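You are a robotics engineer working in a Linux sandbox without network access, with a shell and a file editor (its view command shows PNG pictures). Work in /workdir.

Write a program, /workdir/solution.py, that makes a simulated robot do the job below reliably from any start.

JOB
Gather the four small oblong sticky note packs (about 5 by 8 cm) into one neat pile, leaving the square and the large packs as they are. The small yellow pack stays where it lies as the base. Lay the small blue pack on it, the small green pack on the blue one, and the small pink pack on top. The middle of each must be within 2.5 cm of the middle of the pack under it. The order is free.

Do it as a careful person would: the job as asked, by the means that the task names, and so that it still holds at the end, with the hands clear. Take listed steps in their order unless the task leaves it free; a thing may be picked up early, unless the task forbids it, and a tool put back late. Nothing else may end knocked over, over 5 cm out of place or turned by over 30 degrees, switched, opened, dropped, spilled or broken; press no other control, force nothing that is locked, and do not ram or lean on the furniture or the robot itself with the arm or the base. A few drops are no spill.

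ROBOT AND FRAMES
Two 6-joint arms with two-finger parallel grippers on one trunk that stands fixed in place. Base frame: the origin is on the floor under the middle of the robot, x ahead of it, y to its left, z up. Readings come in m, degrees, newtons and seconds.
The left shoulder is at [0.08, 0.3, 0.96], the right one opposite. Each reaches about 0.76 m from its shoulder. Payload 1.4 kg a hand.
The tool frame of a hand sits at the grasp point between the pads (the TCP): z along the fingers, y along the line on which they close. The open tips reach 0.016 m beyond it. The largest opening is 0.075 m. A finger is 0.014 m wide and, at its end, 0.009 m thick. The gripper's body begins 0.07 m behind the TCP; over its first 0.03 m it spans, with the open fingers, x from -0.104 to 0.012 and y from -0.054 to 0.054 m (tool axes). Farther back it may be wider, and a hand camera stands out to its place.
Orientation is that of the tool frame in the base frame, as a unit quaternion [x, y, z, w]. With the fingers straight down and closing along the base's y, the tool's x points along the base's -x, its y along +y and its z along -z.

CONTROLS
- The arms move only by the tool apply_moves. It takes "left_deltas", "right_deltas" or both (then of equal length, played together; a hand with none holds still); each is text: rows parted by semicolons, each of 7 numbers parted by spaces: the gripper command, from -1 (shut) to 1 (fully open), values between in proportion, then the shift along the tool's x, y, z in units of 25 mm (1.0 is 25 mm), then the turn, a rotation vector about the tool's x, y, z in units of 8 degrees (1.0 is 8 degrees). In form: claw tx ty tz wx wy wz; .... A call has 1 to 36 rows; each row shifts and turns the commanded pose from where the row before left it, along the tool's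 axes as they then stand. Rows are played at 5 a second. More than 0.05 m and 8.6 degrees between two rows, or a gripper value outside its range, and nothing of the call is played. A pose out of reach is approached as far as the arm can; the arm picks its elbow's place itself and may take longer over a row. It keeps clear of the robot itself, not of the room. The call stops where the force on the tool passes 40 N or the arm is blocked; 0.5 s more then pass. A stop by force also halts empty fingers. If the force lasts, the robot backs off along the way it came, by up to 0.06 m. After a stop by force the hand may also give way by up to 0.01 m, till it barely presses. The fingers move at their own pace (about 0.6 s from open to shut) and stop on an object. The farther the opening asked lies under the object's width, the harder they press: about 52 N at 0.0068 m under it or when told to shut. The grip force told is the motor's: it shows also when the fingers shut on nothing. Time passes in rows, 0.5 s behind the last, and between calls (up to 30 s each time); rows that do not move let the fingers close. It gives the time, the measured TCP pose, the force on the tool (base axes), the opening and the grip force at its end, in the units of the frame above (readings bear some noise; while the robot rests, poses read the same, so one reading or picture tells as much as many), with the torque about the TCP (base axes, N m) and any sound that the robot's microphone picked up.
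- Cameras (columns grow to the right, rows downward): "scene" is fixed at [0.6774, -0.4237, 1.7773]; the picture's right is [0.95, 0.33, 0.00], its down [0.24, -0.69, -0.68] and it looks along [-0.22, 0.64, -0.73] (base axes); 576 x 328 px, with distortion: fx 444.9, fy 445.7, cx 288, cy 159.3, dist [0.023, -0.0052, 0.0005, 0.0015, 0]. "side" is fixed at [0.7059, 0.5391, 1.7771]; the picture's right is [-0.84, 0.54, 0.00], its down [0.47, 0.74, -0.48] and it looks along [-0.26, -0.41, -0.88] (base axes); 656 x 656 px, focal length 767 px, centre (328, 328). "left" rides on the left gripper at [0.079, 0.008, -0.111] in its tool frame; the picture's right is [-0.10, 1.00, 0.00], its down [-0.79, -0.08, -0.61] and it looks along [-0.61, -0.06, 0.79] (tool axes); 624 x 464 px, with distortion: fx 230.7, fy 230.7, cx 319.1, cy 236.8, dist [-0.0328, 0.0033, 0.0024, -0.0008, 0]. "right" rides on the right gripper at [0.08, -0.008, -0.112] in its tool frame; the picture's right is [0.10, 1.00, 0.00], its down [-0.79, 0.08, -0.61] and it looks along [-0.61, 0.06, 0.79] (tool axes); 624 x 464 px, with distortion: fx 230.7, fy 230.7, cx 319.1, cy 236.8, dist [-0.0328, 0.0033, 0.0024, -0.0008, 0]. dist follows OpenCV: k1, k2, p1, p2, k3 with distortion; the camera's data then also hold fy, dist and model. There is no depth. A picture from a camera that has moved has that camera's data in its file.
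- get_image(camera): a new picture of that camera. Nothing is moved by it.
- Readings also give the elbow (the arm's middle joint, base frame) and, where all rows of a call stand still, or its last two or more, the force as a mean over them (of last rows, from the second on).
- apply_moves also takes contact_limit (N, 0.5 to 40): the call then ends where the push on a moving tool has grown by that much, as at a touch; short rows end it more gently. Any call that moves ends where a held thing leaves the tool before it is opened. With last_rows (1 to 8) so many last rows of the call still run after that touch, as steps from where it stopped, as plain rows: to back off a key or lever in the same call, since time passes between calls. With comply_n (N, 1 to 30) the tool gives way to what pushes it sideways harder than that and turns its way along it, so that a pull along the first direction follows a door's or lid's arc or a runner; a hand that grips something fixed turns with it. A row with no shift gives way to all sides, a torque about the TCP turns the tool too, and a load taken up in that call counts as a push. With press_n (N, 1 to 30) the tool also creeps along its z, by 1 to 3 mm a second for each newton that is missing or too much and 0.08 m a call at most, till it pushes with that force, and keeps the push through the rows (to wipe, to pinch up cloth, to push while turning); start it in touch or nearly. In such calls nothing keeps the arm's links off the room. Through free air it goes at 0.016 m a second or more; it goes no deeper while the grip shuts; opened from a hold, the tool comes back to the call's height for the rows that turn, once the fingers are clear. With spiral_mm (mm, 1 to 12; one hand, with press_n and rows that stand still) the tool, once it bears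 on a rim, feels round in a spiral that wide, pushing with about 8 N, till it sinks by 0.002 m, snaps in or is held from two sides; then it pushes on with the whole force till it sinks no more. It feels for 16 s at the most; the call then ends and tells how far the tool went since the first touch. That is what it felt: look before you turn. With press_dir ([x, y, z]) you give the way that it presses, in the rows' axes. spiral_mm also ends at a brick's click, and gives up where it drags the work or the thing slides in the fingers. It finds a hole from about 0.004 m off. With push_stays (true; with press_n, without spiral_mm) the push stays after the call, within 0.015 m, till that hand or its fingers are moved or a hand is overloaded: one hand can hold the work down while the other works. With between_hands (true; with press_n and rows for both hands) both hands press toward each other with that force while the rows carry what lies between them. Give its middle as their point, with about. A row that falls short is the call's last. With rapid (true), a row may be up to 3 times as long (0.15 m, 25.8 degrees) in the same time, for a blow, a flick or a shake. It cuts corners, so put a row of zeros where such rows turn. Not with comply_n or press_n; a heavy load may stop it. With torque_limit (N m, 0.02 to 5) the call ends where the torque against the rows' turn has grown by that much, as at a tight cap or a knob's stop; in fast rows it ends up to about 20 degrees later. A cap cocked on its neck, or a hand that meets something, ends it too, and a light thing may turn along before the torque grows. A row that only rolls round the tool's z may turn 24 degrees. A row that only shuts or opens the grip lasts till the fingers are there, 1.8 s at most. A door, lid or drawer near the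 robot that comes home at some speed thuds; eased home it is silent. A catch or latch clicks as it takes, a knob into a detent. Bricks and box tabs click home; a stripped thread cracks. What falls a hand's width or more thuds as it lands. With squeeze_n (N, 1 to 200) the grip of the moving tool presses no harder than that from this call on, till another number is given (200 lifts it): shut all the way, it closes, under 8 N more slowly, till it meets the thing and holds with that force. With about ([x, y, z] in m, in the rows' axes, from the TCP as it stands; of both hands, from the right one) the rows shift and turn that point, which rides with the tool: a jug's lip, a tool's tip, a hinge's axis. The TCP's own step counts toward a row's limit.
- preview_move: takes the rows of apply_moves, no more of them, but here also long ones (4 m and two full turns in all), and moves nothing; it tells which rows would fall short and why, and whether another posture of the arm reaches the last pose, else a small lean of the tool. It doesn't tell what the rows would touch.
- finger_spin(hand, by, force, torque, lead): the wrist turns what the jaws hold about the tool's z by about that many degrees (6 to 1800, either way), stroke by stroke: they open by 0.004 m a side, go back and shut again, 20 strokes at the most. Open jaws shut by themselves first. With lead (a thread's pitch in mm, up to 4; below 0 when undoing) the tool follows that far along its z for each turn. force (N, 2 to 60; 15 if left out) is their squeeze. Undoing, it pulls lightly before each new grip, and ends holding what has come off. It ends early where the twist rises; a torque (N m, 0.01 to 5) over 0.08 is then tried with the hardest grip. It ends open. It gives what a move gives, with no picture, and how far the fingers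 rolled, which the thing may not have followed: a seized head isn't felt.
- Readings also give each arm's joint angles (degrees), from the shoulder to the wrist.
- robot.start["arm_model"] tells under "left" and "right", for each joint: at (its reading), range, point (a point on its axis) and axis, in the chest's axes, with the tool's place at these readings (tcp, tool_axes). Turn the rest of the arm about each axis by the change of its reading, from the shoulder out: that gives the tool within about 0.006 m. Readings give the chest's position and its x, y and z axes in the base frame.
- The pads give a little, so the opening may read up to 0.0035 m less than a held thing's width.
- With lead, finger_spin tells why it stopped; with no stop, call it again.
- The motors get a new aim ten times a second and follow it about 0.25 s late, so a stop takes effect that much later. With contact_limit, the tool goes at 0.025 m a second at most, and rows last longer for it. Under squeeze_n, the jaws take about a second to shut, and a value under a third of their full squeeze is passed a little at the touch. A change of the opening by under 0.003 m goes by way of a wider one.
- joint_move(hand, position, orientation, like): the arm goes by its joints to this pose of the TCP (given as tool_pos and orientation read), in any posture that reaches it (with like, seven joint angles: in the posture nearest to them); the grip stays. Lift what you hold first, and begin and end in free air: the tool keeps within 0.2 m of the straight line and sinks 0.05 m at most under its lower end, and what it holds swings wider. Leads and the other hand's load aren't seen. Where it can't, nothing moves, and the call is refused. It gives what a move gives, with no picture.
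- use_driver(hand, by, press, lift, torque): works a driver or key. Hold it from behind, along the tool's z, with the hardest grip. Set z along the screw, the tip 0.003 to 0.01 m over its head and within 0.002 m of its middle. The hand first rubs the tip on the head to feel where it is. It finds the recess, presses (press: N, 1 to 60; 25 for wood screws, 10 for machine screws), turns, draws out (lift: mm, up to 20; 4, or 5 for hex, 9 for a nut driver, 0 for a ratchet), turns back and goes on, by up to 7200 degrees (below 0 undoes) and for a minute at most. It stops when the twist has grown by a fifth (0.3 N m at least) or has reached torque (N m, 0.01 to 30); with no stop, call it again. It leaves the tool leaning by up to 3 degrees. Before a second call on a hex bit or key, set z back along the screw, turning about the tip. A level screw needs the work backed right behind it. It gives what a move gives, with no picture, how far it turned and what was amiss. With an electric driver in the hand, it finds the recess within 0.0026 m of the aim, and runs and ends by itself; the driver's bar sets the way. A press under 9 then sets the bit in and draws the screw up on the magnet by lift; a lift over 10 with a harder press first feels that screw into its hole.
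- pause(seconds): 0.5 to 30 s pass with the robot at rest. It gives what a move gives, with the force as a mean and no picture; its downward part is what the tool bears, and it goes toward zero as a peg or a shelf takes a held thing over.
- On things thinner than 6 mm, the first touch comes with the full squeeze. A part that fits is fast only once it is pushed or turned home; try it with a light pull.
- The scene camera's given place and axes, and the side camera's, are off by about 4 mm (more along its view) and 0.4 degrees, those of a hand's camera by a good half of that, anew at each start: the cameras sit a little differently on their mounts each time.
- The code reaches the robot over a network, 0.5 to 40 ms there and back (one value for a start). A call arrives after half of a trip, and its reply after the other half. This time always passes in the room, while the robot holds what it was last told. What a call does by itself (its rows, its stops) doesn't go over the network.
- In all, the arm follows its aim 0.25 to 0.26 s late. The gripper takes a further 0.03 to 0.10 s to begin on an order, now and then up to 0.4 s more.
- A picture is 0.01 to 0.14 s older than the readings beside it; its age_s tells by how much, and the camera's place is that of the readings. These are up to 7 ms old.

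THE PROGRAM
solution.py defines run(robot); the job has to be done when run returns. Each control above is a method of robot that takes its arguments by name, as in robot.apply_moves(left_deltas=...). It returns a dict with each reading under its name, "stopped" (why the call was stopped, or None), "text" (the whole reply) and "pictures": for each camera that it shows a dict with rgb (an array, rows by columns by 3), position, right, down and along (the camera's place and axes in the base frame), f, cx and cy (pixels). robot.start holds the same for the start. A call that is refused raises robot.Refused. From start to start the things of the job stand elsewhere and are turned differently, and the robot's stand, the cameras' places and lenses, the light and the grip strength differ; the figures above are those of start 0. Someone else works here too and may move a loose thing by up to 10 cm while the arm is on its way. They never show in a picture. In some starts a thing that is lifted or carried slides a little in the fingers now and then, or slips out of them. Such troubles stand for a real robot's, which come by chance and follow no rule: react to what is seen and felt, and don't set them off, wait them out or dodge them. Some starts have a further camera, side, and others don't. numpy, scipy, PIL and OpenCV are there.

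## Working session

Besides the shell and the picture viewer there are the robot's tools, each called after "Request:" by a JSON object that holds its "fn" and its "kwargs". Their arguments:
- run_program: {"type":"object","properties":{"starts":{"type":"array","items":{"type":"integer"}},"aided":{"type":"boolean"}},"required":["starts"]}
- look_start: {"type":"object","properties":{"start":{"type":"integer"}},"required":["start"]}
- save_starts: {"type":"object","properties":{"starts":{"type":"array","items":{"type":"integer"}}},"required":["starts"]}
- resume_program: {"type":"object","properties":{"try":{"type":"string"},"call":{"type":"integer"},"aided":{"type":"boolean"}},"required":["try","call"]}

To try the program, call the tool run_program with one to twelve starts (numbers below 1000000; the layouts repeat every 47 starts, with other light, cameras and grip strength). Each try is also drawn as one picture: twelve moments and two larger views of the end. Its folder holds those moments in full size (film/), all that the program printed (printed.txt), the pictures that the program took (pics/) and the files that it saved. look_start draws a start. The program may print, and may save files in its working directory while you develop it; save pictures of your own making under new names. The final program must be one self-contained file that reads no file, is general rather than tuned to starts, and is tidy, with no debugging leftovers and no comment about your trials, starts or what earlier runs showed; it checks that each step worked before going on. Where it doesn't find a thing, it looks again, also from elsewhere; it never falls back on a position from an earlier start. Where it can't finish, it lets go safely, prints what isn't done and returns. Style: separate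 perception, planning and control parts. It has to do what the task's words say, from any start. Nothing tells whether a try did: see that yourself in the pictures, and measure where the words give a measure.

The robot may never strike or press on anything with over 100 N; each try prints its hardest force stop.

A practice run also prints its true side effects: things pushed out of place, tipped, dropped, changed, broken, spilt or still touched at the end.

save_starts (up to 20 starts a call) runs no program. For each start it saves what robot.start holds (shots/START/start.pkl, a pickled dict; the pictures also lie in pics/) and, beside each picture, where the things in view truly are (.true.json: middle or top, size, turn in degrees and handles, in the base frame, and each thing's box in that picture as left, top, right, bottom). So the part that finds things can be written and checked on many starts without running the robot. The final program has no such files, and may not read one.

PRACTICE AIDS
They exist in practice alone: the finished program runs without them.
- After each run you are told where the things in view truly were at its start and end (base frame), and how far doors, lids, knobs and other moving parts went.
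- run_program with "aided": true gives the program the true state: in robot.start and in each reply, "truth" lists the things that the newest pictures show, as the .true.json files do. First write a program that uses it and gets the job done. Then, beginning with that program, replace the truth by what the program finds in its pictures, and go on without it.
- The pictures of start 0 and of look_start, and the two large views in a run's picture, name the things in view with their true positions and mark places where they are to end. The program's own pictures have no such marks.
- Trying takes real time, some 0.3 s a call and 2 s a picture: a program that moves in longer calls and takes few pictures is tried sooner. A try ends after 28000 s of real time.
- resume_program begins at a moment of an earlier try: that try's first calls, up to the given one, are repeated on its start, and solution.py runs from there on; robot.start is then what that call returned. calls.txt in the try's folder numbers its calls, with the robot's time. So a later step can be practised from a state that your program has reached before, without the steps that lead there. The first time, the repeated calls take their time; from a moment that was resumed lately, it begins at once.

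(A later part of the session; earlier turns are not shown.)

```bash
cd /workdir; cat > lst.py <<'E'
import pickle,json,numpy as np,cv2,os
ims=[];sd=[]
for i in range(30):
    s=pickle.load(open(f'shots/{i}/start.pkl','rb'))
    T=json.load(open(f'shots/{i}/pics/000_scene.true.json'))
    p=s['pictures']
    print(i,list(p), 'L',s['left_tool_pos'],'R',s['right_tool_pos'],'chest',s['chest position'],s['chest axes'][0],'cam',p['scene']['position'],p['scene']['rgb'].shape,p['scene']['f'],p['left']['rgb'].shape,p['left']['f'], p['side']['position'] if 'side' in p else '')
    for t in T['things']:
        if 'bottle' not in t['name']: print('    ',t['name'],t['centre'],t['size'],t['yaw'],t.get('box'))
E
python lst.py
```

```text
0 ['scene', 'right', 'left', 'side'] L [0.3976, 0.2992, 0.8852] R [0.3068, -0.3002, 0.8844] chest [0.0, -0.0, 0.96] [1.0, 0.0, 0.0] cam [ 0.6774 -0.4237  1.7773] (328, 576, 3) 444.9 (464, 624, 3) 230.7 [0.7059 0.5391 1.7771]
     small sticky note pack [0.531, 0.244, 0.925] [0.079, 0.054, 0.01] 0.0 [306, 181, 344, 207]
     small sticky note pack [0.642, 0.382, 0.925] [0.079, 0.061, 0.01] -82.0 [368, 152, 395, 178]
     small sticky note pack [0.546, 0.113, 0.925] [0.084, 0.054, 0.01] -79.0 [300, 223, 329, 257]
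     small sticky note pack [0.544, 0.385, 0.925] [0.079, 0.059, 0.01] -90.0 [330, 142, 359, 168]
1 ['scene', 'right', 'left', 'side'] L [0.3977, 0.3028, 0.8853] R [0.3962, -0.3016, 0.8844] chest [0.0002, -0.0001, 0.9599] [1.0, 0.0, 0.0] cam [0.2718 0.5437 1.6956] (328, 576, 3) 412.3 (464, 624, 3) 230.7 [ 0.3616 -0.4996  1.6958]
     small sticky note pack [0.652, 0.181, 0.925] [0.079, 0.054, 0.01] -96.0 [211, 158, 253, 193]
     small sticky note pack [0.687, 0.336, 0.925] [0.079, 0.061, 0.01] 72.0 [151, 202, 199, 242]
     small sticky note pack [0.579, -0.01, 0.925] [0.084, 0.054, 0.01] -179.0 [286, 120, 328, 149]
     small sticky note pack [0.594, 0.335, 0.925] [0.079, 0.059, 0.01] -90.0 [185, 220, 230, 265]
     face mask pouch [0.636, -0.238, 1.003] [0.166, 0.186, 0.011] -94.0 [286, 10, 381, 88]
     face mask pouch [0.643, -0.346, 1.001] [0.166, 0.186, 0.011] -98.0 [307, -4, 389, 46]
     extra large sticky note pack [0.635, 0.486, 0.925] [0.137, 0.079, 0.01] -73.0 [129, 257, 173, 289]
2 ['scene', 'right', 'left', 'side'] L [0.3972, 0.2982, 0.8858] R [0.3061, -0.2993, 0.8844] chest [-0.0, -0.0, 0.9599] [1.0, 0.0, 0.0] cam [ 0.1534 -0.6403  1.483 ] (328, 576, 3) 317.4 (464, 624, 3) 230.7 [0.5399 0.7919 1.483 ]
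     small sticky note pack [0.57, 0.201, 0.925] [0.079, 0.054, 0.01] 75.0 [309, 124, 328, 139]
     small sticky note pack [0.642, 0.303, 0.925] [0.079, 0.061, 0.01] -98.0 [316, 108, 336, 121]
     small sticky note pack [0.533, 0.055, 0.925] [0.084, 0.054, 0.01] 1.0 [312, 149, 344, 165]
     small sticky note pack [0.544, 0.335, 0.925] [0.079, 0.059, 0.01] -90.0 [286, 108, 308, 122]
     lid [0.56, 0.435, 0.722] [0.06, 0.059, 0.014] -100.0 [284, 141, 296, 151]
     extra large sticky note pack [0.585, 0.486, 0.925] [0.137, 0.079, 0.01] -73.0 [285, 96, 310, 106]
     large sticky note pack [0.577, 0.51, 0.935] [0.104, 0.1, 0.01] -82.0 [279, 91, 305, 101]
3 ['scene', 'right', 'left', 'side'] L [0.3979, 0.2985, 0.8857] R [0.3973, -0.2992, 0.8843] chest [-0.0001, -0.0001, 0.9601] [1.0, 0.0, 0.0] cam [0.2369 0.5328 1.6916] (328, 576, 3) 444.9 (464, 624, 3) 230.7 [ 0.4113 -0.462   1.7346]
     small sticky note pack [0.607, 0.195, 0.925] [0.079, 0.054, 0.01] 75.0 [227, 159, 273, 188]
     small sticky note pack [0.692, 0.332, 0.925] [0.079, 0.061, 0.01] -82.0 [144, 178, 195, 221]
     small sticky note pack [0.576, 0.074, 0.925] [0.084, 0.054, 0.01] 80.0 [276, 132, 319, 168]
     small sticky note pack [0.582, 0.339, 0.925] [0.079, 0.059, 0.01] -67.0 [185, 213, 230, 258]
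     face mask pouch [0.636, -0.238, 1.003] [0.166, 0.186, 0.011] -94.0 [309, -7, 412, 79]
     face mask pouch [0.643, -0.346, 1.001] [0.166, 0.186, 0.011] -98.0 [334, -10, 419, 37]
     lid [0.61, 0.435, 0.722] [0.06, 0.059, 0.014] -100.0 None
     extra large sticky note pack [0.635, 0.486, 0.925] [0.137, 0.079, 0.01] -73.0 [119, 238, 165, 273]
4 ['scene', 'right', 'left', 'side'] L [0.3977, 0.3002, 0.8848] R [0.3978, -0.2997, 0.8843] chest [-0.0001, 0.0, 0.9602] [1.0, 0.0, 0.0] cam [ 0.2385 -0.5916  1.5468] (328, 576, 3) 304.0 (464, 624, 3) 230.7 [0.5742 0.7455 1.5468]
     small sticky note pack [0.599, 0.182, 0.925] [0.079, 0.054, 0.01] 5.0 [299, 130, 326, 146]
     small sticky note pack [0.692, 0.332, 0.925] [0.079, 0.061, 0.01] -82.0 [309, 105, 331, 120]
     small sticky note pack [0.59, -0.013, 0.925] [0.084, 0.054, 0.01] -86.0 [321, 164, 350, 187]
     small sticky note pack [0.592, 0.343, 0.925] [0.079, 0.059, 0.01] 27.0 [282, 108, 306, 122]
     face mask pouch [0.636, -0.238, 1.003] [0.166, 0.186, 0.011] -94.0 [353, 175, 460, 253]
     face mask pouch [0.643, -0.346, 1.001] [0.166, 0.186, 0.011] -98.0 [386, 205, 493, 300]
     lid [0.61, 0.435, 0.722] [0.06, 0.059, 0.014] -100.0 [283, 138, 292, 148]
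5 ['scene', 'right', 'left', 'side'] L [0.3061, 0.3025, 0.885] R [0.3071, -0.301, 0.8845] chest [0.0002, -0.0001, 0.9599] [1.0, 0.0, 0.0] cam [ 0.1406 -0.7273  1.9304] (328, 576, 3) 420.7 (464, 624, 3) 230.7 [0.6489 0.5782 1.675 ]
     small sticky note pack [0.478, 0.192, 0.925] [0.079, 0.054, 0.01] -126.0 [295, 123, 317, 144]
     small sticky note pack [0.584, 0.301, 0.925] [0.079, 0.061, 0.01] -16.0 [313, 100, 336, 113]
     small sticky note pack [0.479, 0.097, 0.925] [0.084, 0.054, 0.01] 168.0 [302, 147, 328, 162]
     small sticky note pack [0.494, 0.335, 0.925] [0.079, 0.059, 0.01] -90.0 [289, 96, 309, 114]
     face mask pouch [0.536, -0.238, 1.003] [0.166, 0.186, 0.011] -94.0 [338, 189, 429, 262]
     face mask pouch [0.543, -0.346, 1.001] [0.166, 0.186, 0.011] -98.0 [362, 222, 448, 302]
     extra large sticky note pack [0.535, 0.486, 0.925] [0.137, 0.079, 0.01] -73.0 [290, 77, 314, 90]
6 ['scene', 'right', 'left', 'side'] L [0.399, 0.302, 0.886] R [0.303, -0.3004, 0.8844] chest [0.0001, 0.0001, 0.9598] [1.0, 0.0, 0.0] cam [0.5016 0.5914 1.7427] (328, 576, 3) 443.8 (464, 624, 3) 230.7 [ 0.6894 -0.4621  1.7429]
     small sticky note pack [0.553, 0.179, 0.925] [0.079, 0.054, 0.01] 2.0 [237, 174, 276, 201]
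     small sticky note pack [0.642, 0.332, 0.925] [0.079, 0.061, 0.01] -82.0 [190, 240, 223, 286]
     small sticky note pack [0.539, 0.098, 0.925] [0.084, 0.054, 0.01] 19.0 [241, 139, 283, 170]
     small sticky note pack [0.54, 0.342, 0.925] [0.079, 0.059, 0.01] -49.0 [238, 242, 287, 291]
     lid [0.56, 0.435, 0.722] [0.06, 0.059, 0.014] -100.0 None
     extra large sticky note pack [0.585, 0.486, 0.925] [0.137, 0.079, 0.01] -73.0 [205, 307, 255, 329]
     large sticky note pack [0.577, 0.51, 0.935] [0.104, 0.1, 0.01] -82.0 None
7 ['scene', 'right', 'left', 'side'] L [0.3067, 0.2994, 0.8852] R [0.3064, -0.3003, 0.8846] chest [-0.0001, -0.0001, 0.9599] [1.0, 0.0, 0.0] cam [0.4367 0.7361 2.0288] (328, 576, 3) 444.9 (464, 624, 3) 230.7 [ 0.2459 -0.4198  1.7447]
     small sticky note pack [0.525, 0.197, 0.925] [0.079, 0.054, 0.01] 109.0 [239, 171, 266, 201]
     small sticky note pack [0.572, 0.332, 0.925] [0.079, 0.061, 0.01] 88.0 [221, 218, 246, 247]
     small sticky note pack [0.503, 0.074, 0.925] [0.084, 0.054, 0.01] -160.0 [245, 134, 277, 159]
     small sticky note pack [0.494, 0.335, 0.925] [0.079, 0.059, 0.01] -90.0 [251, 218, 274, 248]
     face mask pouch [0.536, -0.238, 1.003] [0.166, 0.186, 0.011] -94.0 [215, 22, 279, 76]
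     face mask pouch [0.543, -0.346, 1.001] [0.166, 0.186, 0.011] -98.0 [214, 5, 278, 38]
     lid [0.51, 0.435, 0.722] [0.06, 0.059, 0.014] -100.0 None
8 ['scene', 'right', 'left', 'side'] L [0.397, 0.2984, 0.8853] R [0.3064, -0.2984, 0.8843] chest [-0.0001, 0.0001, 0.9599] [1.0, 0.0, 0.0] cam [ 0.6613 -0.6093  1.597 ] (328, 576, 3) 444.9 (464, 624, 3) 230.7 [0.585  0.9307 1.8725]
     small sticky note pack [0.544, 0.199, 0.925] [0.079, 0.054, 0.01] -85.0 [312, 192, 338, 218]
     small sticky note pack [0.634, 0.313, 0.925] [0.079, 0.061, 0.01] 90.0 [354, 171, 382, 194]
     small sticky note pack [0.583, 0.085, 0.925] [0.084, 0.054, 0.01] -142.0 [310, 228, 356, 257]
     small sticky note pack [0.528, 0.329, 0.925] [0.079, 0.059, 0.01] 110.0 [314, 163, 340, 183]
     lid [0.56, 0.435, 0.722] [0.06, 0.059, 0.014] -100.0 None
     extra large sticky note pack [0.585, 0.486, 0.925] [0.137, 0.079, 0.01] -73.0 [344, 132, 376, 158]
     large sticky note pack [0.577, 0.51, 0.935] [0.104, 0.1, 0.01] -82.0 [338, 125, 375, 148]
9 ['scene', 'right', 'left', 'side'] L [0.3981, 0.3007, 0.8851] R [0.3032, -0.3025, 0.8845] chest [-0.0001, 0.0001, 0.9598] [1.0, 0.0, 0.0] cam [ 0.1366 -0.8237  1.8486] (328, 576, 3) 423.2 (464, 624, 3) 230.7 [0.7411 0.6503 1.6213]
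     small sticky note pack [0.546, 0.189, 0.925] [0.079, 0.054, 0.01] -155.0 [304, 126, 330, 145]
     small sticky note pack [0.642, 0.332, 0.925] [0.079, 0.061, 0.01] -82.0 [318, 97, 341, 115]
     small sticky note pack [0.533, 0.086, 0.925] [0.084, 0.054, 0.01] -108.0 [315, 148, 333, 167]
     small sticky note pack [0.535, 0.322, 0.925] [0.079, 0.059, 0.01] -38.0 [292, 106, 314, 121]
     lid [0.56, 0.435, 0.722] [0.06, 0.059, 0.014] -100.0 [290, 132, 297, 141]
     extra large sticky note pack [0.585, 0.486, 0.925] [0.137, 0.079, 0.01] -73.0 [299, 86, 318, 97]
     large sticky note pack [0.577, 0.51, 0.935] [0.104, 0.1, 0.01] -82.0 [290, 72, 314, 87]
10 ['scene', 'right', 'left', 'side'] L [0.3093, 0.2994, 0.8851] R [0.3068, -0.2991, 0.8839] chest [0.0, -0.0, 0.9601] [1.0, 0.0, 0.0] cam [ 0.1593 -0.6179  1.5189] (328, 576, 3) 307.9 (464, 624, 3) 230.7 [-0.1302 -1.1971  1.8979]
     small sticky note pack [0.569, 0.199, 0.925] [0.079, 0.054, 0.01] 105.0 [295, 123, 321, 139]
     small sticky note pack [0.642, 0.332, 0.925] [0.079, 0.061, 0.01] -82.0 [300, 103, 323, 117]
     small sticky note pack [0.614, 0.068, 0.925] [0.084, 0.054, 0.01] 174.0 [323, 142, 352, 157]
     small sticky note pack [0.531, 0.334, 0.925] [0.079, 0.059, 0.01] -20.0 [273, 110, 295, 120]
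     face mask pouch [0.586, -0.238, 1.003] [0.166, 0.186, 0.011] -94.0 [345, 165, 457, 240]
     face mask pouch [0.593, -0.346, 1.001] [0.166, 0.186, 0.011] -98.0 [385, 192, 491, 284]
     lid [0.56, 0.435, 0.722] [0.06, 0.059, 0.014] -100.0 [275, 139, 286, 148]
11 ['scene', 'right', 'left', 'side'] L [0.3021, 0.2981, 0.8919] R [0.3072, -0.3022, 0.8846] chest [0.0001, -0.0001, 0.9599] [1.0, 0.0, 0.0] cam [0.6234 0.6565 1.6142] (328, 576, 3) 383.2 (464, 624, 3) 230.7 [ 0.2693 -0.5809  1.6144]
     small sticky note pack [0.537, 0.183, 0.925] [0.079, 0.054, 0.01] -126.0 [214, 188, 250, 224]
     small sticky note pack [0.592, 0.332, 0.925] [0.079, 0.061, 0.01] -82.0 [207, 254, 252, 304]
     small sticky note pack [0.517, 0.078, 0.925] [0.084, 0.054, 0.01] -90.0 [209, 152, 242, 184]
     small sticky note pack [0.494, 0.335, 0.925] [0.079, 0.059, 0.01] -90.0 [258, 235, 300, 281]
     face mask pouch [0.536, -0.238, 1.003] [0.166, 0.186, 0.011] -94.0 [135, 50, 218, 93]
     face mask pouch [0.543, -0.346, 1.001] [0.166, 0.186, 0.011] -98.0 [128, 35, 198, 67]
     face mask pouch [0.587, -0.221, 0.998] [0.166, 0.186, 0.011] -92.0 [116, 63, 202, 101]
12 ['scene', 'right', 'left', 'side'] L [0.3979, 0.2997, 0.8859] R [0.3034, -0.3001, 0.8845] chest [0.0002, 0.0001, 0.9601] [1.0, 0.0, 0.0] cam [0.6677 0.6918 1.5722] (328, 576, 3) 414.6 (464, 624, 3) 230.7 [ 0.2761 -0.6308  1.5663]
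     small sticky note pack [0.528, 0.197, 0.925] [0.079, 0.054, 0.01] 78.0 [253, 196, 286, 230]
     small sticky note pack [0.626, 0.305, 0.925] [0.079, 0.061, 0.01] -92.0 [213, 250, 254, 299]
     small sticky note pack [0.575, 0.054, 0.925] [0.084, 0.054, 0.01] -2.0 [206, 157, 247, 182]
     small sticky note pack [0.52, 0.325, 0.925] [0.079, 0.059, 0.01] -94.0 [273, 242, 316, 289]
     lid [0.56, 0.435, 0.722] [0.06, 0.059, 0.014] -100.0 None
     extra large sticky note pack [0.585, 0.486, 0.925] [0.137, 0.079, 0.01] -73.0 [278, 320, 296, 329]
     large sticky note pack [0.577, 0.51, 0.935] [0.104, 0.1, 0.01] -82.0 None
13 ['scene', 'right', 'left', 'side'] L [0.3947, 0.2979, 0.8891] R [0.3084, -0.2979, 0.885] chest [0.0, 0.0, 0.96] [1.0, 0.0, 0.0] cam [ 0.7088 -0.6607  1.5237] (328, 576, 3) 444.9 (464, 624, 3) 230.7 [0.5744 0.8414 1.4804]
     small sticky note pack [0.588, 0.238, 0.925] [0.079, 0.054, 0.01] -117.0 [317, 196, 353, 220]
     small sticky note pack [0.642, 0.382, 0.925] [0.079, 0.061, 0.01] -82.0 [352, 172, 377, 190]
     small sticky note pack [0.586, 0.107, 0.925] [0.084, 0.054, 0.01] -2.0 [302, 228, 346, 252]
     small sticky note pack [0.544, 0.385, 0.925] [0.079, 0.059, 0.01] -90.0 [314, 167, 341, 185]
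14 ['scene', 'right', 'left', 'side'] L [0.3938, 0.2989, 0.8881] R [0.3075, -0.3008, 0.8848] chest [-0.0, 0.0, 0.9601] [1.0, 0.0, 0.0] cam [ 0.5162 -0.5293  1.7201] (328, 576, 3) 444.9 (464, 624, 3) 230.7 [0.4573 0.8368 1.491 ]
     small sticky note pack [0.559, 0.23, 0.925] [0.079, 0.054, 0.01] -38.0 [319, 174, 358, 202]
     small sticky note pack [0.634, 0.377, 0.925] [0.079, 0.061, 0.01] -70.0 [355, 139, 386, 163]
     small sticky note pack [0.531, 0.042, 0.925] [0.084, 0.054, 0.01] 49.0 [305, 231, 347, 270]
     small sticky note pack [0.544, 0.385, 0.925] [0.079, 0.059, 0.01] -90.0 [324, 135, 347, 158]
15 ['scene', 'right', 'left', 'side'] L [0.3935, 0.2983, 0.8914] R [0.3033, -0.2981, 0.8841] chest [-0.0001, 0.0002, 0.96] [1.0, 0.0, 0.0] cam [0.3519 0.5445 1.762 ] (328, 576, 3) 444.9 (464, 624, 3) 230.7 [ 0.6305 -0.4502  1.7622]
     small sticky note pack [0.609, 0.167, 0.925] [0.079, 0.054, 0.01] -171.0 [223, 145, 266, 175]
     small sticky note pack [0.642, 0.332, 0.925] [0.079, 0.061, 0.01] -82.0 [173, 202, 215, 245]
     small sticky note pack [0.534, 0.089, 0.925] [0.084, 0.054, 0.01] 9.0 [268, 126, 311, 155]
     small sticky note pack [0.548, 0.349, 0.925] [0.079, 0.059, 0.01] 86.0 [212, 225, 258, 274]
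     lid [0.56, 0.435, 0.722] [0.06, 0.059, 0.014] -100.0 None
     extra large sticky note pack [0.585, 0.486, 0.925] [0.137, 0.079, 0.01] -73.0 [162, 271, 211, 326]
     large sticky note pack [0.577, 0.51, 0.935] [0.104, 0.1, 0.01] -82.0 [150, 288, 217, 329]
16 ['scene', 'right', 'left', 'side'] L [0.3998, 0.3025, 0.8852] R [0.3064, -0.2993, 0.8844] chest [0.0001, 0.0001, 0.96] [1.0, 0.0, 0.0] cam [0.7408 0.5463 1.7728] (328, 576, 3) 401.9 (464, 624, 3) 230.7 [0.6139 1.4274 1.9794]
     small sticky note pack [0.562, 0.25, 0.925] [0.079, 0.054, 0.01] 64.0 [268, 188, 297, 225]
     small sticky note pack [0.64, 0.394, 0.925] [0.079, 0.061, 0.01] 105.0 [268, 255, 315, 304]
     small sticky note pack [0.587, 0.141, 0.925] [0.084, 0.054, 0.01] 32.0 [229, 158, 264, 195]
     small sticky note pack [0.527, 0.407, 0.925] [0.079, 0.059, 0.01] -178.0 [314, 232, 359, 275]
17 ['scene', 'right', 'left', 'side'] L [0.3942, 0.2993, 0.8896] R [0.3942, -0.298, 0.8844] chest [-0.0, -0.0001, 0.96] [1.0, 0.0, 0.0] cam [ 0.4838 -0.4746  1.7343] (328, 576, 3) 444.9 (464, 624, 3) 230.7 [0.1666 0.4829 1.7011]
     small sticky note pack [0.583, 0.172, 0.925] [0.079, 0.054, 0.01] -160.0 [310, 183, 350, 211]
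     small sticky note pack [0.679, 0.316, 0.925] [0.079, 0.061, 0.01] 82.0 [351, 139, 376, 164]
     small sticky note pack [0.589, 0.021, 0.925] [0.084, 0.054, 0.01] -110.0 [320, 235, 355, 275]
     small sticky note pack [0.584, 0.353, 0.925] [0.079, 0.059, 0.01] 97.0 [312, 130, 338, 154]
     face mask pouch [0.636, -0.238, 1.003] [0.166, 0.186, 0.011] -94.0 [329, 320, 441, 329]
     face mask pouch [0.643, -0.346, 1.001] [0.166, 0.186, 0.011] -98.0 None
     lid [0.61, 0.435, 0.722] [0.06, 0.059, 0.014] -100.0 None
18 ['scene', 'right', 'left', 'side'] L [0.3029, 0.3023, 0.8903] R [0.3063, -0.2999, 0.8842] chest [0.0, -0.0002, 0.9598] [1.0, 0.0, 0.0] cam [ 0.6481 -0.4307  1.7425] (328, 576, 3) 444.9 (464, 624, 3) 230.7 [0.6397 0.5582 1.7424]
     small sticky note pack [0.476, 0.235, 0.925] [0.079, 0.054, 0.01] -111.0 [308, 168, 346, 199]
     small sticky note pack [0.582, 0.367, 0.925] [0.079, 0.061, 0.01] -67.0 [372, 146, 398, 172]
     small sticky note pack [0.485, 0.045, 0.925] [0.084, 0.054, 0.01] -66.0 [287, 232, 315, 266]
     small sticky note pack [0.494, 0.385, 0.925] [0.079, 0.059, 0.01] -90.0 [337, 131, 367, 158]
     face mask pouch [0.543, -0.296, 1.001] [0.166, 0.186, 0.011] -98.0 None
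     face mask pouch [0.536, -0.188, 1.003] [0.166, 0.186, 0.011] -94.0 [234, 293, 350, 329]
19 ['scene', 'right', 'left', 'side'] L [0.3062, 0.2973, 0.8849] R [0.3033, -0.3022, 0.8846] chest [-0.0001, -0.0001, 0.9601] [1.0, 0.0, 0.0] cam [0.0866 0.4963 1.6841] (328, 576, 3) 421.8 (464, 624, 3) 230.7 [ 0.3027 -0.9683  1.7017]
     small sticky note pack [0.515, 0.2, 0.925] [0.079, 0.054, 0.01] 149.0 [228, 168, 257, 201]
     small sticky note pack [0.592, 0.332, 0.925] [0.079, 0.061, 0.01] -82.0 [148, 181, 195, 219]
     small sticky note pack [0.498, 0.002, 0.925] [0.084, 0.054, 0.01] -88.0 [292, 124, 330, 157]
     small sticky note pack [0.482, 0.333, 0.925] [0.079, 0.059, 0.01] 34.0 [181, 219, 225, 251]
     face mask pouch [0.536, -0.238, 1.003] [0.166, 0.186, 0.011] -94.0 [317, 21, 414, 102]
     face mask pouch [0.543, -0.346, 1.001] [0.166, 0.186, 0.011] -98.0 [343, 11, 422, 65]
     lid [0.51, 0.435, 0.722] [0.06, 0.059, 0.014] -100.0 [179, 287, 188, 302]
20 ['scene', 'right', 'left', 'side'] L [0.3071, 0.2989, 0.8851] R [0.3025, -0.302, 0.8841] chest [-0.0001, -0.0, 0.9599] [1.0, 0.0, 0.0] cam [ 0.5455 -0.4597  1.7402] (328, 576, 3) 444.9 (464, 624, 3) 230.7 [0.575  0.7575 1.4962]
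     small sticky note pack [0.515, 0.198, 0.925] [0.079, 0.054, 0.01] 53.0 [311, 193, 352, 225]
     small sticky note pack [0.582, 0.305, 0.925] [0.079, 0.061, 0.01] 102.0 [350, 167, 376, 192]
     small sticky note pack [0.517, 0.101, 0.925] [0.084, 0.054, 0.01] 15.0 [308, 231, 348, 255]
     small sticky note pack [0.492, 0.336, 0.925] [0.079, 0.059, 0.01] 81.0 [314, 152, 344, 179]
     face mask pouch [0.536, -0.238, 1.003] [0.166, 0.186, 0.011] -94.0 None
     face mask pouch [0.543, -0.346, 1.001] [0.166, 0.186, 0.011] -98.0 None
     lid [0.51, 0.435, 0.722] [0.06, 0.059, 0.014] -100.0 None
21 ['scene', 'right', 'left', 'side'] L [0.3062, 0.2986, 0.8847] R [0.3065, -0.3024, 0.8845] chest [0.0001, 0.0, 0.9601] [1.0, 0.0, 0.0] cam [0.6476 0.8861 1.8905] (328, 576, 3) 444.9 (464, 624, 3) 230.7 [ 0.2828 -0.5554  1.6482]
     small sticky note pack [0.513, 0.177, 0.925] [0.079, 0.054, 0.01] -28.0 [250, 187, 283, 209]
     small sticky note pack [0.592, 0.332, 0.925] [0.079, 0.061, 0.01] -82.0 [233, 239, 265, 273]
     small sticky note pack [0.474, 0.015, 0.925] [0.084, 0.054, 0.01] 90.0 [256, 142, 280, 166]
     small sticky note pack [0.49, 0.34, 0.925] [0.079, 0.059, 0.01] -49.0 [271, 233, 310, 265]
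     face mask pouch [0.536, -0.238, 1.003] [0.166, 0.186, 0.011] -94.0 [196, 65, 260, 104]
     face mask pouch [0.543, -0.346, 1.001] [0.166, 0.186, 0.011] -98.0 [191, 52, 248, 78]
     lid [0.51, 0.435, 0.722] [0.06, 0.059, 0.014] -100.0 None
22 ['scene', 'right', 'left', 'side'] L [0.3991, 0.2989, 0.8851] R [0.3975, -0.297, 0.8845] chest [0.0001, -0.0, 0.96] [1.0, 0.0, 0.0] cam [ 0.2197 -0.639   1.9946] (328, 576, 3) 406.1 (464, 624, 3) 230.7 [0.3544 0.5457 1.722 ]
     small sticky note pack [0.598, 0.184, 0.925] [0.079, 0.054, 0.01] 74.0 [307, 125, 324, 144]
     small sticky note pack [0.692, 0.332, 0.925] [0.079, 0.061, 0.01] -82.0 [315, 89, 338, 109]
     small sticky note pack [0.6, 0.076, 0.925] [0.084, 0.054, 0.01] -139.0 [315, 147, 339, 170]
     small sticky note pack [0.578, 0.344, 0.925] [0.079, 0.059, 0.01] -89.0 [286, 94, 306, 113]
     face mask pouch [0.636, -0.238, 1.003] [0.166, 0.186, 0.011] -94.0 [343, 191, 432, 264]
     face mask pouch [0.643, -0.346, 1.001] [0.166, 0.186, 0.011] -98.0 [369, 224, 450, 302]
     lid [0.61, 0.435, 0.722] [0.06, 0.059, 0.014] -100.0 None
23 ['scene', 'right', 'left', 'side'] L [0.3067, 0.3023, 0.8847] R [0.3035, -0.3001, 0.8842] chest [-0.0002, -0.0001, 0.96] [1.0, 0.0, 0.0] cam [0.5865 0.8041 1.981 ] (328, 576, 3) 444.9 (464, 624, 3) 230.7 [ 0.5758 -0.5641  1.6452]
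     small sticky note pack [0.494, 0.199, 0.925] [0.079, 0.054, 0.01] -85.0 [258, 178, 286, 208]
     small sticky note pack [0.592, 0.332, 0.925] [0.079, 0.061, 0.01] -82.0 [229, 228, 259, 263]
     small sticky note pack [0.538, 0.094, 0.925] [0.084, 0.054, 0.01] 93.0 [237, 152, 262, 179]
     small sticky note pack [0.489, 0.338, 0.925] [0.079, 0.059, 0.01] 146.0 [267, 223, 303, 254]
     face mask pouch [0.536, -0.238, 1.003] [0.166, 0.186, 0.011] -94.0 [196, 44, 260, 87]
     face mask pouch [0.543, -0.346, 1.001] [0.166, 0.186, 0.011] -98.0 [191, 28, 250, 59]
     extra large sticky note pack [0.535, 0.486, 0.925] [0.137, 0.079, 0.01] -73.0 [253, 269, 290, 329]
24 ['scene', 'right', 'left', 'side'] L [0.3959, 0.3004, 0.8858] R [0.398, -0.3009, 0.8845] chest [-0.0, -0.0, 0.9601] [1.0, 0.0, 0.0] cam [ 0.3386 -0.6106  1.5726] (328, 576, 3) 304.4 (464, 624, 3) 230.7 [0.6984 0.5462 1.7226]
     small sticky note pack [0.594, 0.199, 0.925] [0.079, 0.054, 0.01] -85.0 [298, 124, 319, 142]
     small sticky note pack [0.692, 0.332, 0.925] [0.079, 0.061, 0.01] -82.0 [314, 101, 335, 116]
     small sticky note pack [0.62, 0.102, 0.925] [0.084, 0.054, 0.01] 25.0 [310, 139, 339, 159]
     small sticky note pack [0.587, 0.33, 0.925] [0.079, 0.059, 0.01] 25.0 [285, 105, 310, 119]
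     face mask pouch [0.636, -0.238, 1.003] [0.166, 0.186, 0.011] -94.0 [331, 183, 439, 261]
     face mask pouch [0.643, -0.346, 1.001] [0.166, 0.186, 0.011] -98.0 [357, 220, 465, 312]
     extra large sticky note pack [0.635, 0.486, 0.925] [0.137, 0.079, 0.01] -73.0 [292, 90, 316, 100]
25 ['scene', 'right', 'left', 'side'] L [0.307, 0.2984, 0.8852] R [0.3067, -0.3023, 0.8843] chest [0.0, 0.0001, 0.9599] [1.0, 0.0, 0.0] cam [ 0.4402 -0.6419  1.5751] (328, 576, 3) 444.9 (464, 624, 3) 230.7 [0.4634 0.7659 1.5749]
     small sticky note pack [0.533, 0.237, 0.925] [0.079, 0.054, 0.01] 145.0 [307, 198, 345, 222]
     small sticky note pack [0.588, 0.354, 0.925] [0.079, 0.061, 0.01] 72.0 [328, 173, 357, 194]
     small sticky note pack [0.532, 0.12, 0.925] [0.084, 0.054, 0.01] -27.0 [307, 229, 352, 255]
     small sticky note pack [0.494, 0.385, 0.925] [0.079, 0.059, 0.01] -90.0 [297, 168, 319, 187]
     face mask pouch [0.543, -0.296, 1.001] [0.166, 0.186, 0.011] -98.0 None
     face mask pouch [0.536, -0.188, 1.003] [0.166, 0.186, 0.011] -94.0 [294, 293, 413, 329]
26 ['scene', 'right', 'left', 'side'] L [0.3982, 0.2995, 0.8856] R [0.3029, -0.2981, 0.8842] chest [0.0, 0.0001, 0.9599] [1.0, 0.0, 0.0] cam [ 0.6069 -0.9831  1.706 ] (328, 576, 3) 444.9 (464, 624, 3) 230.7 [ 0.73   -0.3961  1.7657]
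     small sticky note pack [0.558, 0.196, 0.925] [0.079, 0.054, 0.01] -69.0 [310, 184, 333, 202]
     small sticky note pack [0.626, 0.335, 0.925] [0.079, 0.061, 0.01] -76.0 [336, 164, 356, 179]
     small sticky note pack [0.535, 0.052, 0.925] [0.084, 0.054, 0.01] 117.0 [297, 208, 324, 230]
     small sticky note pack [0.544, 0.335, 0.925] [0.079, 0.059, 0.01] -90.0 [311, 163, 330, 178]
     lid [0.56, 0.435, 0.722] [0.06, 0.059, 0.014] -100.0 None
     extra large sticky note pack [0.585, 0.486, 0.925] [0.137, 0.079, 0.01] -73.0 [324, 149, 349, 159]
     large sticky note pack [0.577, 0.51, 0.935] [0.104, 0.1, 0.01] -82.0 [319, 137, 348, 152]
27 ['scene', 'right', 'left', 'side'] L [0.2369, 0.4632, 1.0345] R [0.2988, -0.2453, 0.8842] chest [0.0, -0.0001, 0.9599] [1.0, 0.0, 0.0] cam [0.5152 0.7353 1.5971] (328, 576, 3) 444.9 (464, 624, 3) 230.7 [1.1077 0.1288 1.5969]
     small sticky note pack [0.522, -0.256, 0.925] [0.079, 0.054, 0.01] 80.0 [264, 187, 289, 207]
     small sticky note pack [0.689, -0.219, 0.925] [0.079, 0.061, 0.01] -127.0 [192, 194, 230, 217]
     small sticky note pack [0.488, -0.364, 0.925] [0.084, 0.054, 0.01] -36.0 [271, 167, 305, 184]
     small sticky note pack [0.608, -0.142, 0.925] [0.079, 0.059, 0.01] 83.0 [227, 212, 257, 236]
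     square sticky note pack [0.427, -0.471, 0.925] [0.084, 0.079, 0.01] -138.0 [289, 148, 311, 167]
28 ['scene', 'right', 'left', 'side'] L [0.3052, 0.2998, 0.8884] R [0.2989, -0.2456, 0.8841] chest [-0.0, 0.0001, 0.9601] [1.0, 0.0, 0.0] cam [ 0.0356 -0.7492  2.04  ] (328, 576, 3) 444.9 (464, 624, 3) 230.7 [0.4659 0.6719 1.4923]
     small sticky note pack [0.52, -0.281, 0.925] [0.079, 0.054, 0.01] 126.0 [322, 185, 353, 208]
     small sticky note pack [0.689, -0.219, 0.925] [0.079, 0.061, 0.01] -127.0 [359, 144, 380, 168]
     small sticky note pack [0.488, -0.377, 0.925] [0.084, 0.054, 0.01] -25.0 [333, 216, 366, 238]
     small sticky note pack [0.608, -0.139, 0.925] [0.079, 0.059, 0.01] -103.0 [321, 138, 346, 163]
     square sticky note pack [0.427, -0.471, 0.925] [0.084, 0.079, 0.01] -138.0 [334, 250, 370, 286]
29 ['scene', 'right', 'left', 'side'] L [0.3981, 0.302, 0.885] R [0.3063, -0.2987, 0.8844] chest [0.0001, 0.0, 0.96] [1.0, 0.0, 0.0] cam [ 0.7384 -0.6216  1.5387] (328, 576, 3) 444.9 (464, 624, 3) 230.7 [0.4785 0.7669 1.5445]
     small sticky note pack [0.565, 0.18, 0.925] [0.079, 0.054, 0.01] -94.0 [327, 202, 361, 231]
     small sticky note pack [0.621, 0.321, 0.925] [0.079, 0.061, 0.01] -93.0 [365, 178, 397, 201]
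     small sticky note pack [0.52, 0.067, 0.925] [0.084, 0.054, 0.01] -88.0 [289, 227, 326, 259]
     small sticky note pack [0.525, 0.351, 0.925] [0.079, 0.059, 0.01] -103.0 [329, 165, 363, 187]
     lid [0.56, 0.435, 0.722] [0.06, 0.059, 0.014] -100.0 None
     extra large sticky note pack [0.585, 0.486, 0.925] [0.137, 0.079, 0.01] -73.0 [366, 144, 396, 170]
     large sticky note pack [0.577, 0.51, 0.935] [0.104, 0.1, 0.01] -82.0 [359, 137, 397, 159]
```

Request:
{"fn": "save_starts", "kwargs": {"starts": [30,31,32,33,34,35,36,37,38,39,40,41,42,43,44,45,46,47,48,49]}}

```text
shots/30: start.pkl, pics/000_scene.true.json, pics/000_right.true.json, pics/000_left.true.json, pics/000_side.true.json
shots/31: start.pkl, pics/000_scene.true.json, pics/000_right.true.json, pics/000_left.true.json, pics/000_side.true.json
shots/32: start.pkl, pics/000_scene.true.json, pics/000_right.true.json, pics/000_left.true.json, pics/000_side.true.json
shots/33: start.pkl, pics/000_scene.true.json, pics/000_right.true.json, pics/000_left.true.json, pics/000_side.true.json
shots/34: start.pkl, pics/000_scene.true.json, pics/000_right.true.json, pics/000_left.true.json, pics/000_side.true.json
shots/35: start.pkl, pics/000_scene.true.json, pics/000_right.true.json, pics/000_left.true.json, pics/000_side.true.json
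shots/36: start.pkl, pics/000_scene.true.json, pics/000_right.true.json, pics/000_left.true.json, pics/000_side.true.json
shots/37: start.pkl, pics/000_scene.true.json, pics/000_right.true.json, pics/000_left.true.json, pics/000_side.true.json
shots/38: start.pkl, pics/000_scene.true.json, pics/000_right.true.json, pics/000_left.true.json, pics/000_side.true.json
shots/39: start.pkl, pics/000_scene.true.json, pics/000_right.true.json, pics/000_left.true.json, pics/000_side.true.json
shots/40: start.pkl, pics/000_scene.true.json, pics/000_right.true.json, pics/000_left.true.json, pics/000_side.true.json
shots/41: start.pkl, pics/000_scene.true.json, pics/000_right.true.json, pics/000_left.true.json, pics/000_side.true.json
shots/42: start.pkl, pics/000_scene.true.json, pics/000_right.true.json, pics/000_left.true.json, pics/000_side.true.json
shots/43: start.pkl, pics/000_scene.true.json, pics/000_right.true.json, pics/000_left.true.json, pics/000_side.true.json
shots/44: start.pkl, pics/000_scene.true.json, pics/000_right.true.json, pics/000_left.true.json, pics/000_side.true.json
shots/45: start.pkl, pics/000_scene.true.json, pics/000_right.true.json, pics/000_left.true.json, pics/000_side.true.json
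shots/46: start.pkl, pics/000_scene.true.json, pics/000_right.true.json, pics/000_left.true.json, pics/000_side.true.json
shots/47: start.pkl, pics/000_scene.true.json, pics/000_right.true.json, pics/000_left.true.json, pics/000_side.true.json
shots/48: start.pkl, pics/000_scene.true.json, pics/000_right.true.json, pics/000_left.true.json, pics/000_side.true.json
shots/49: start.pkl, pics/000_scene.true.json, pics/000_right.true.json, pics/000_left.true.json, pics/000_side.true.json
```

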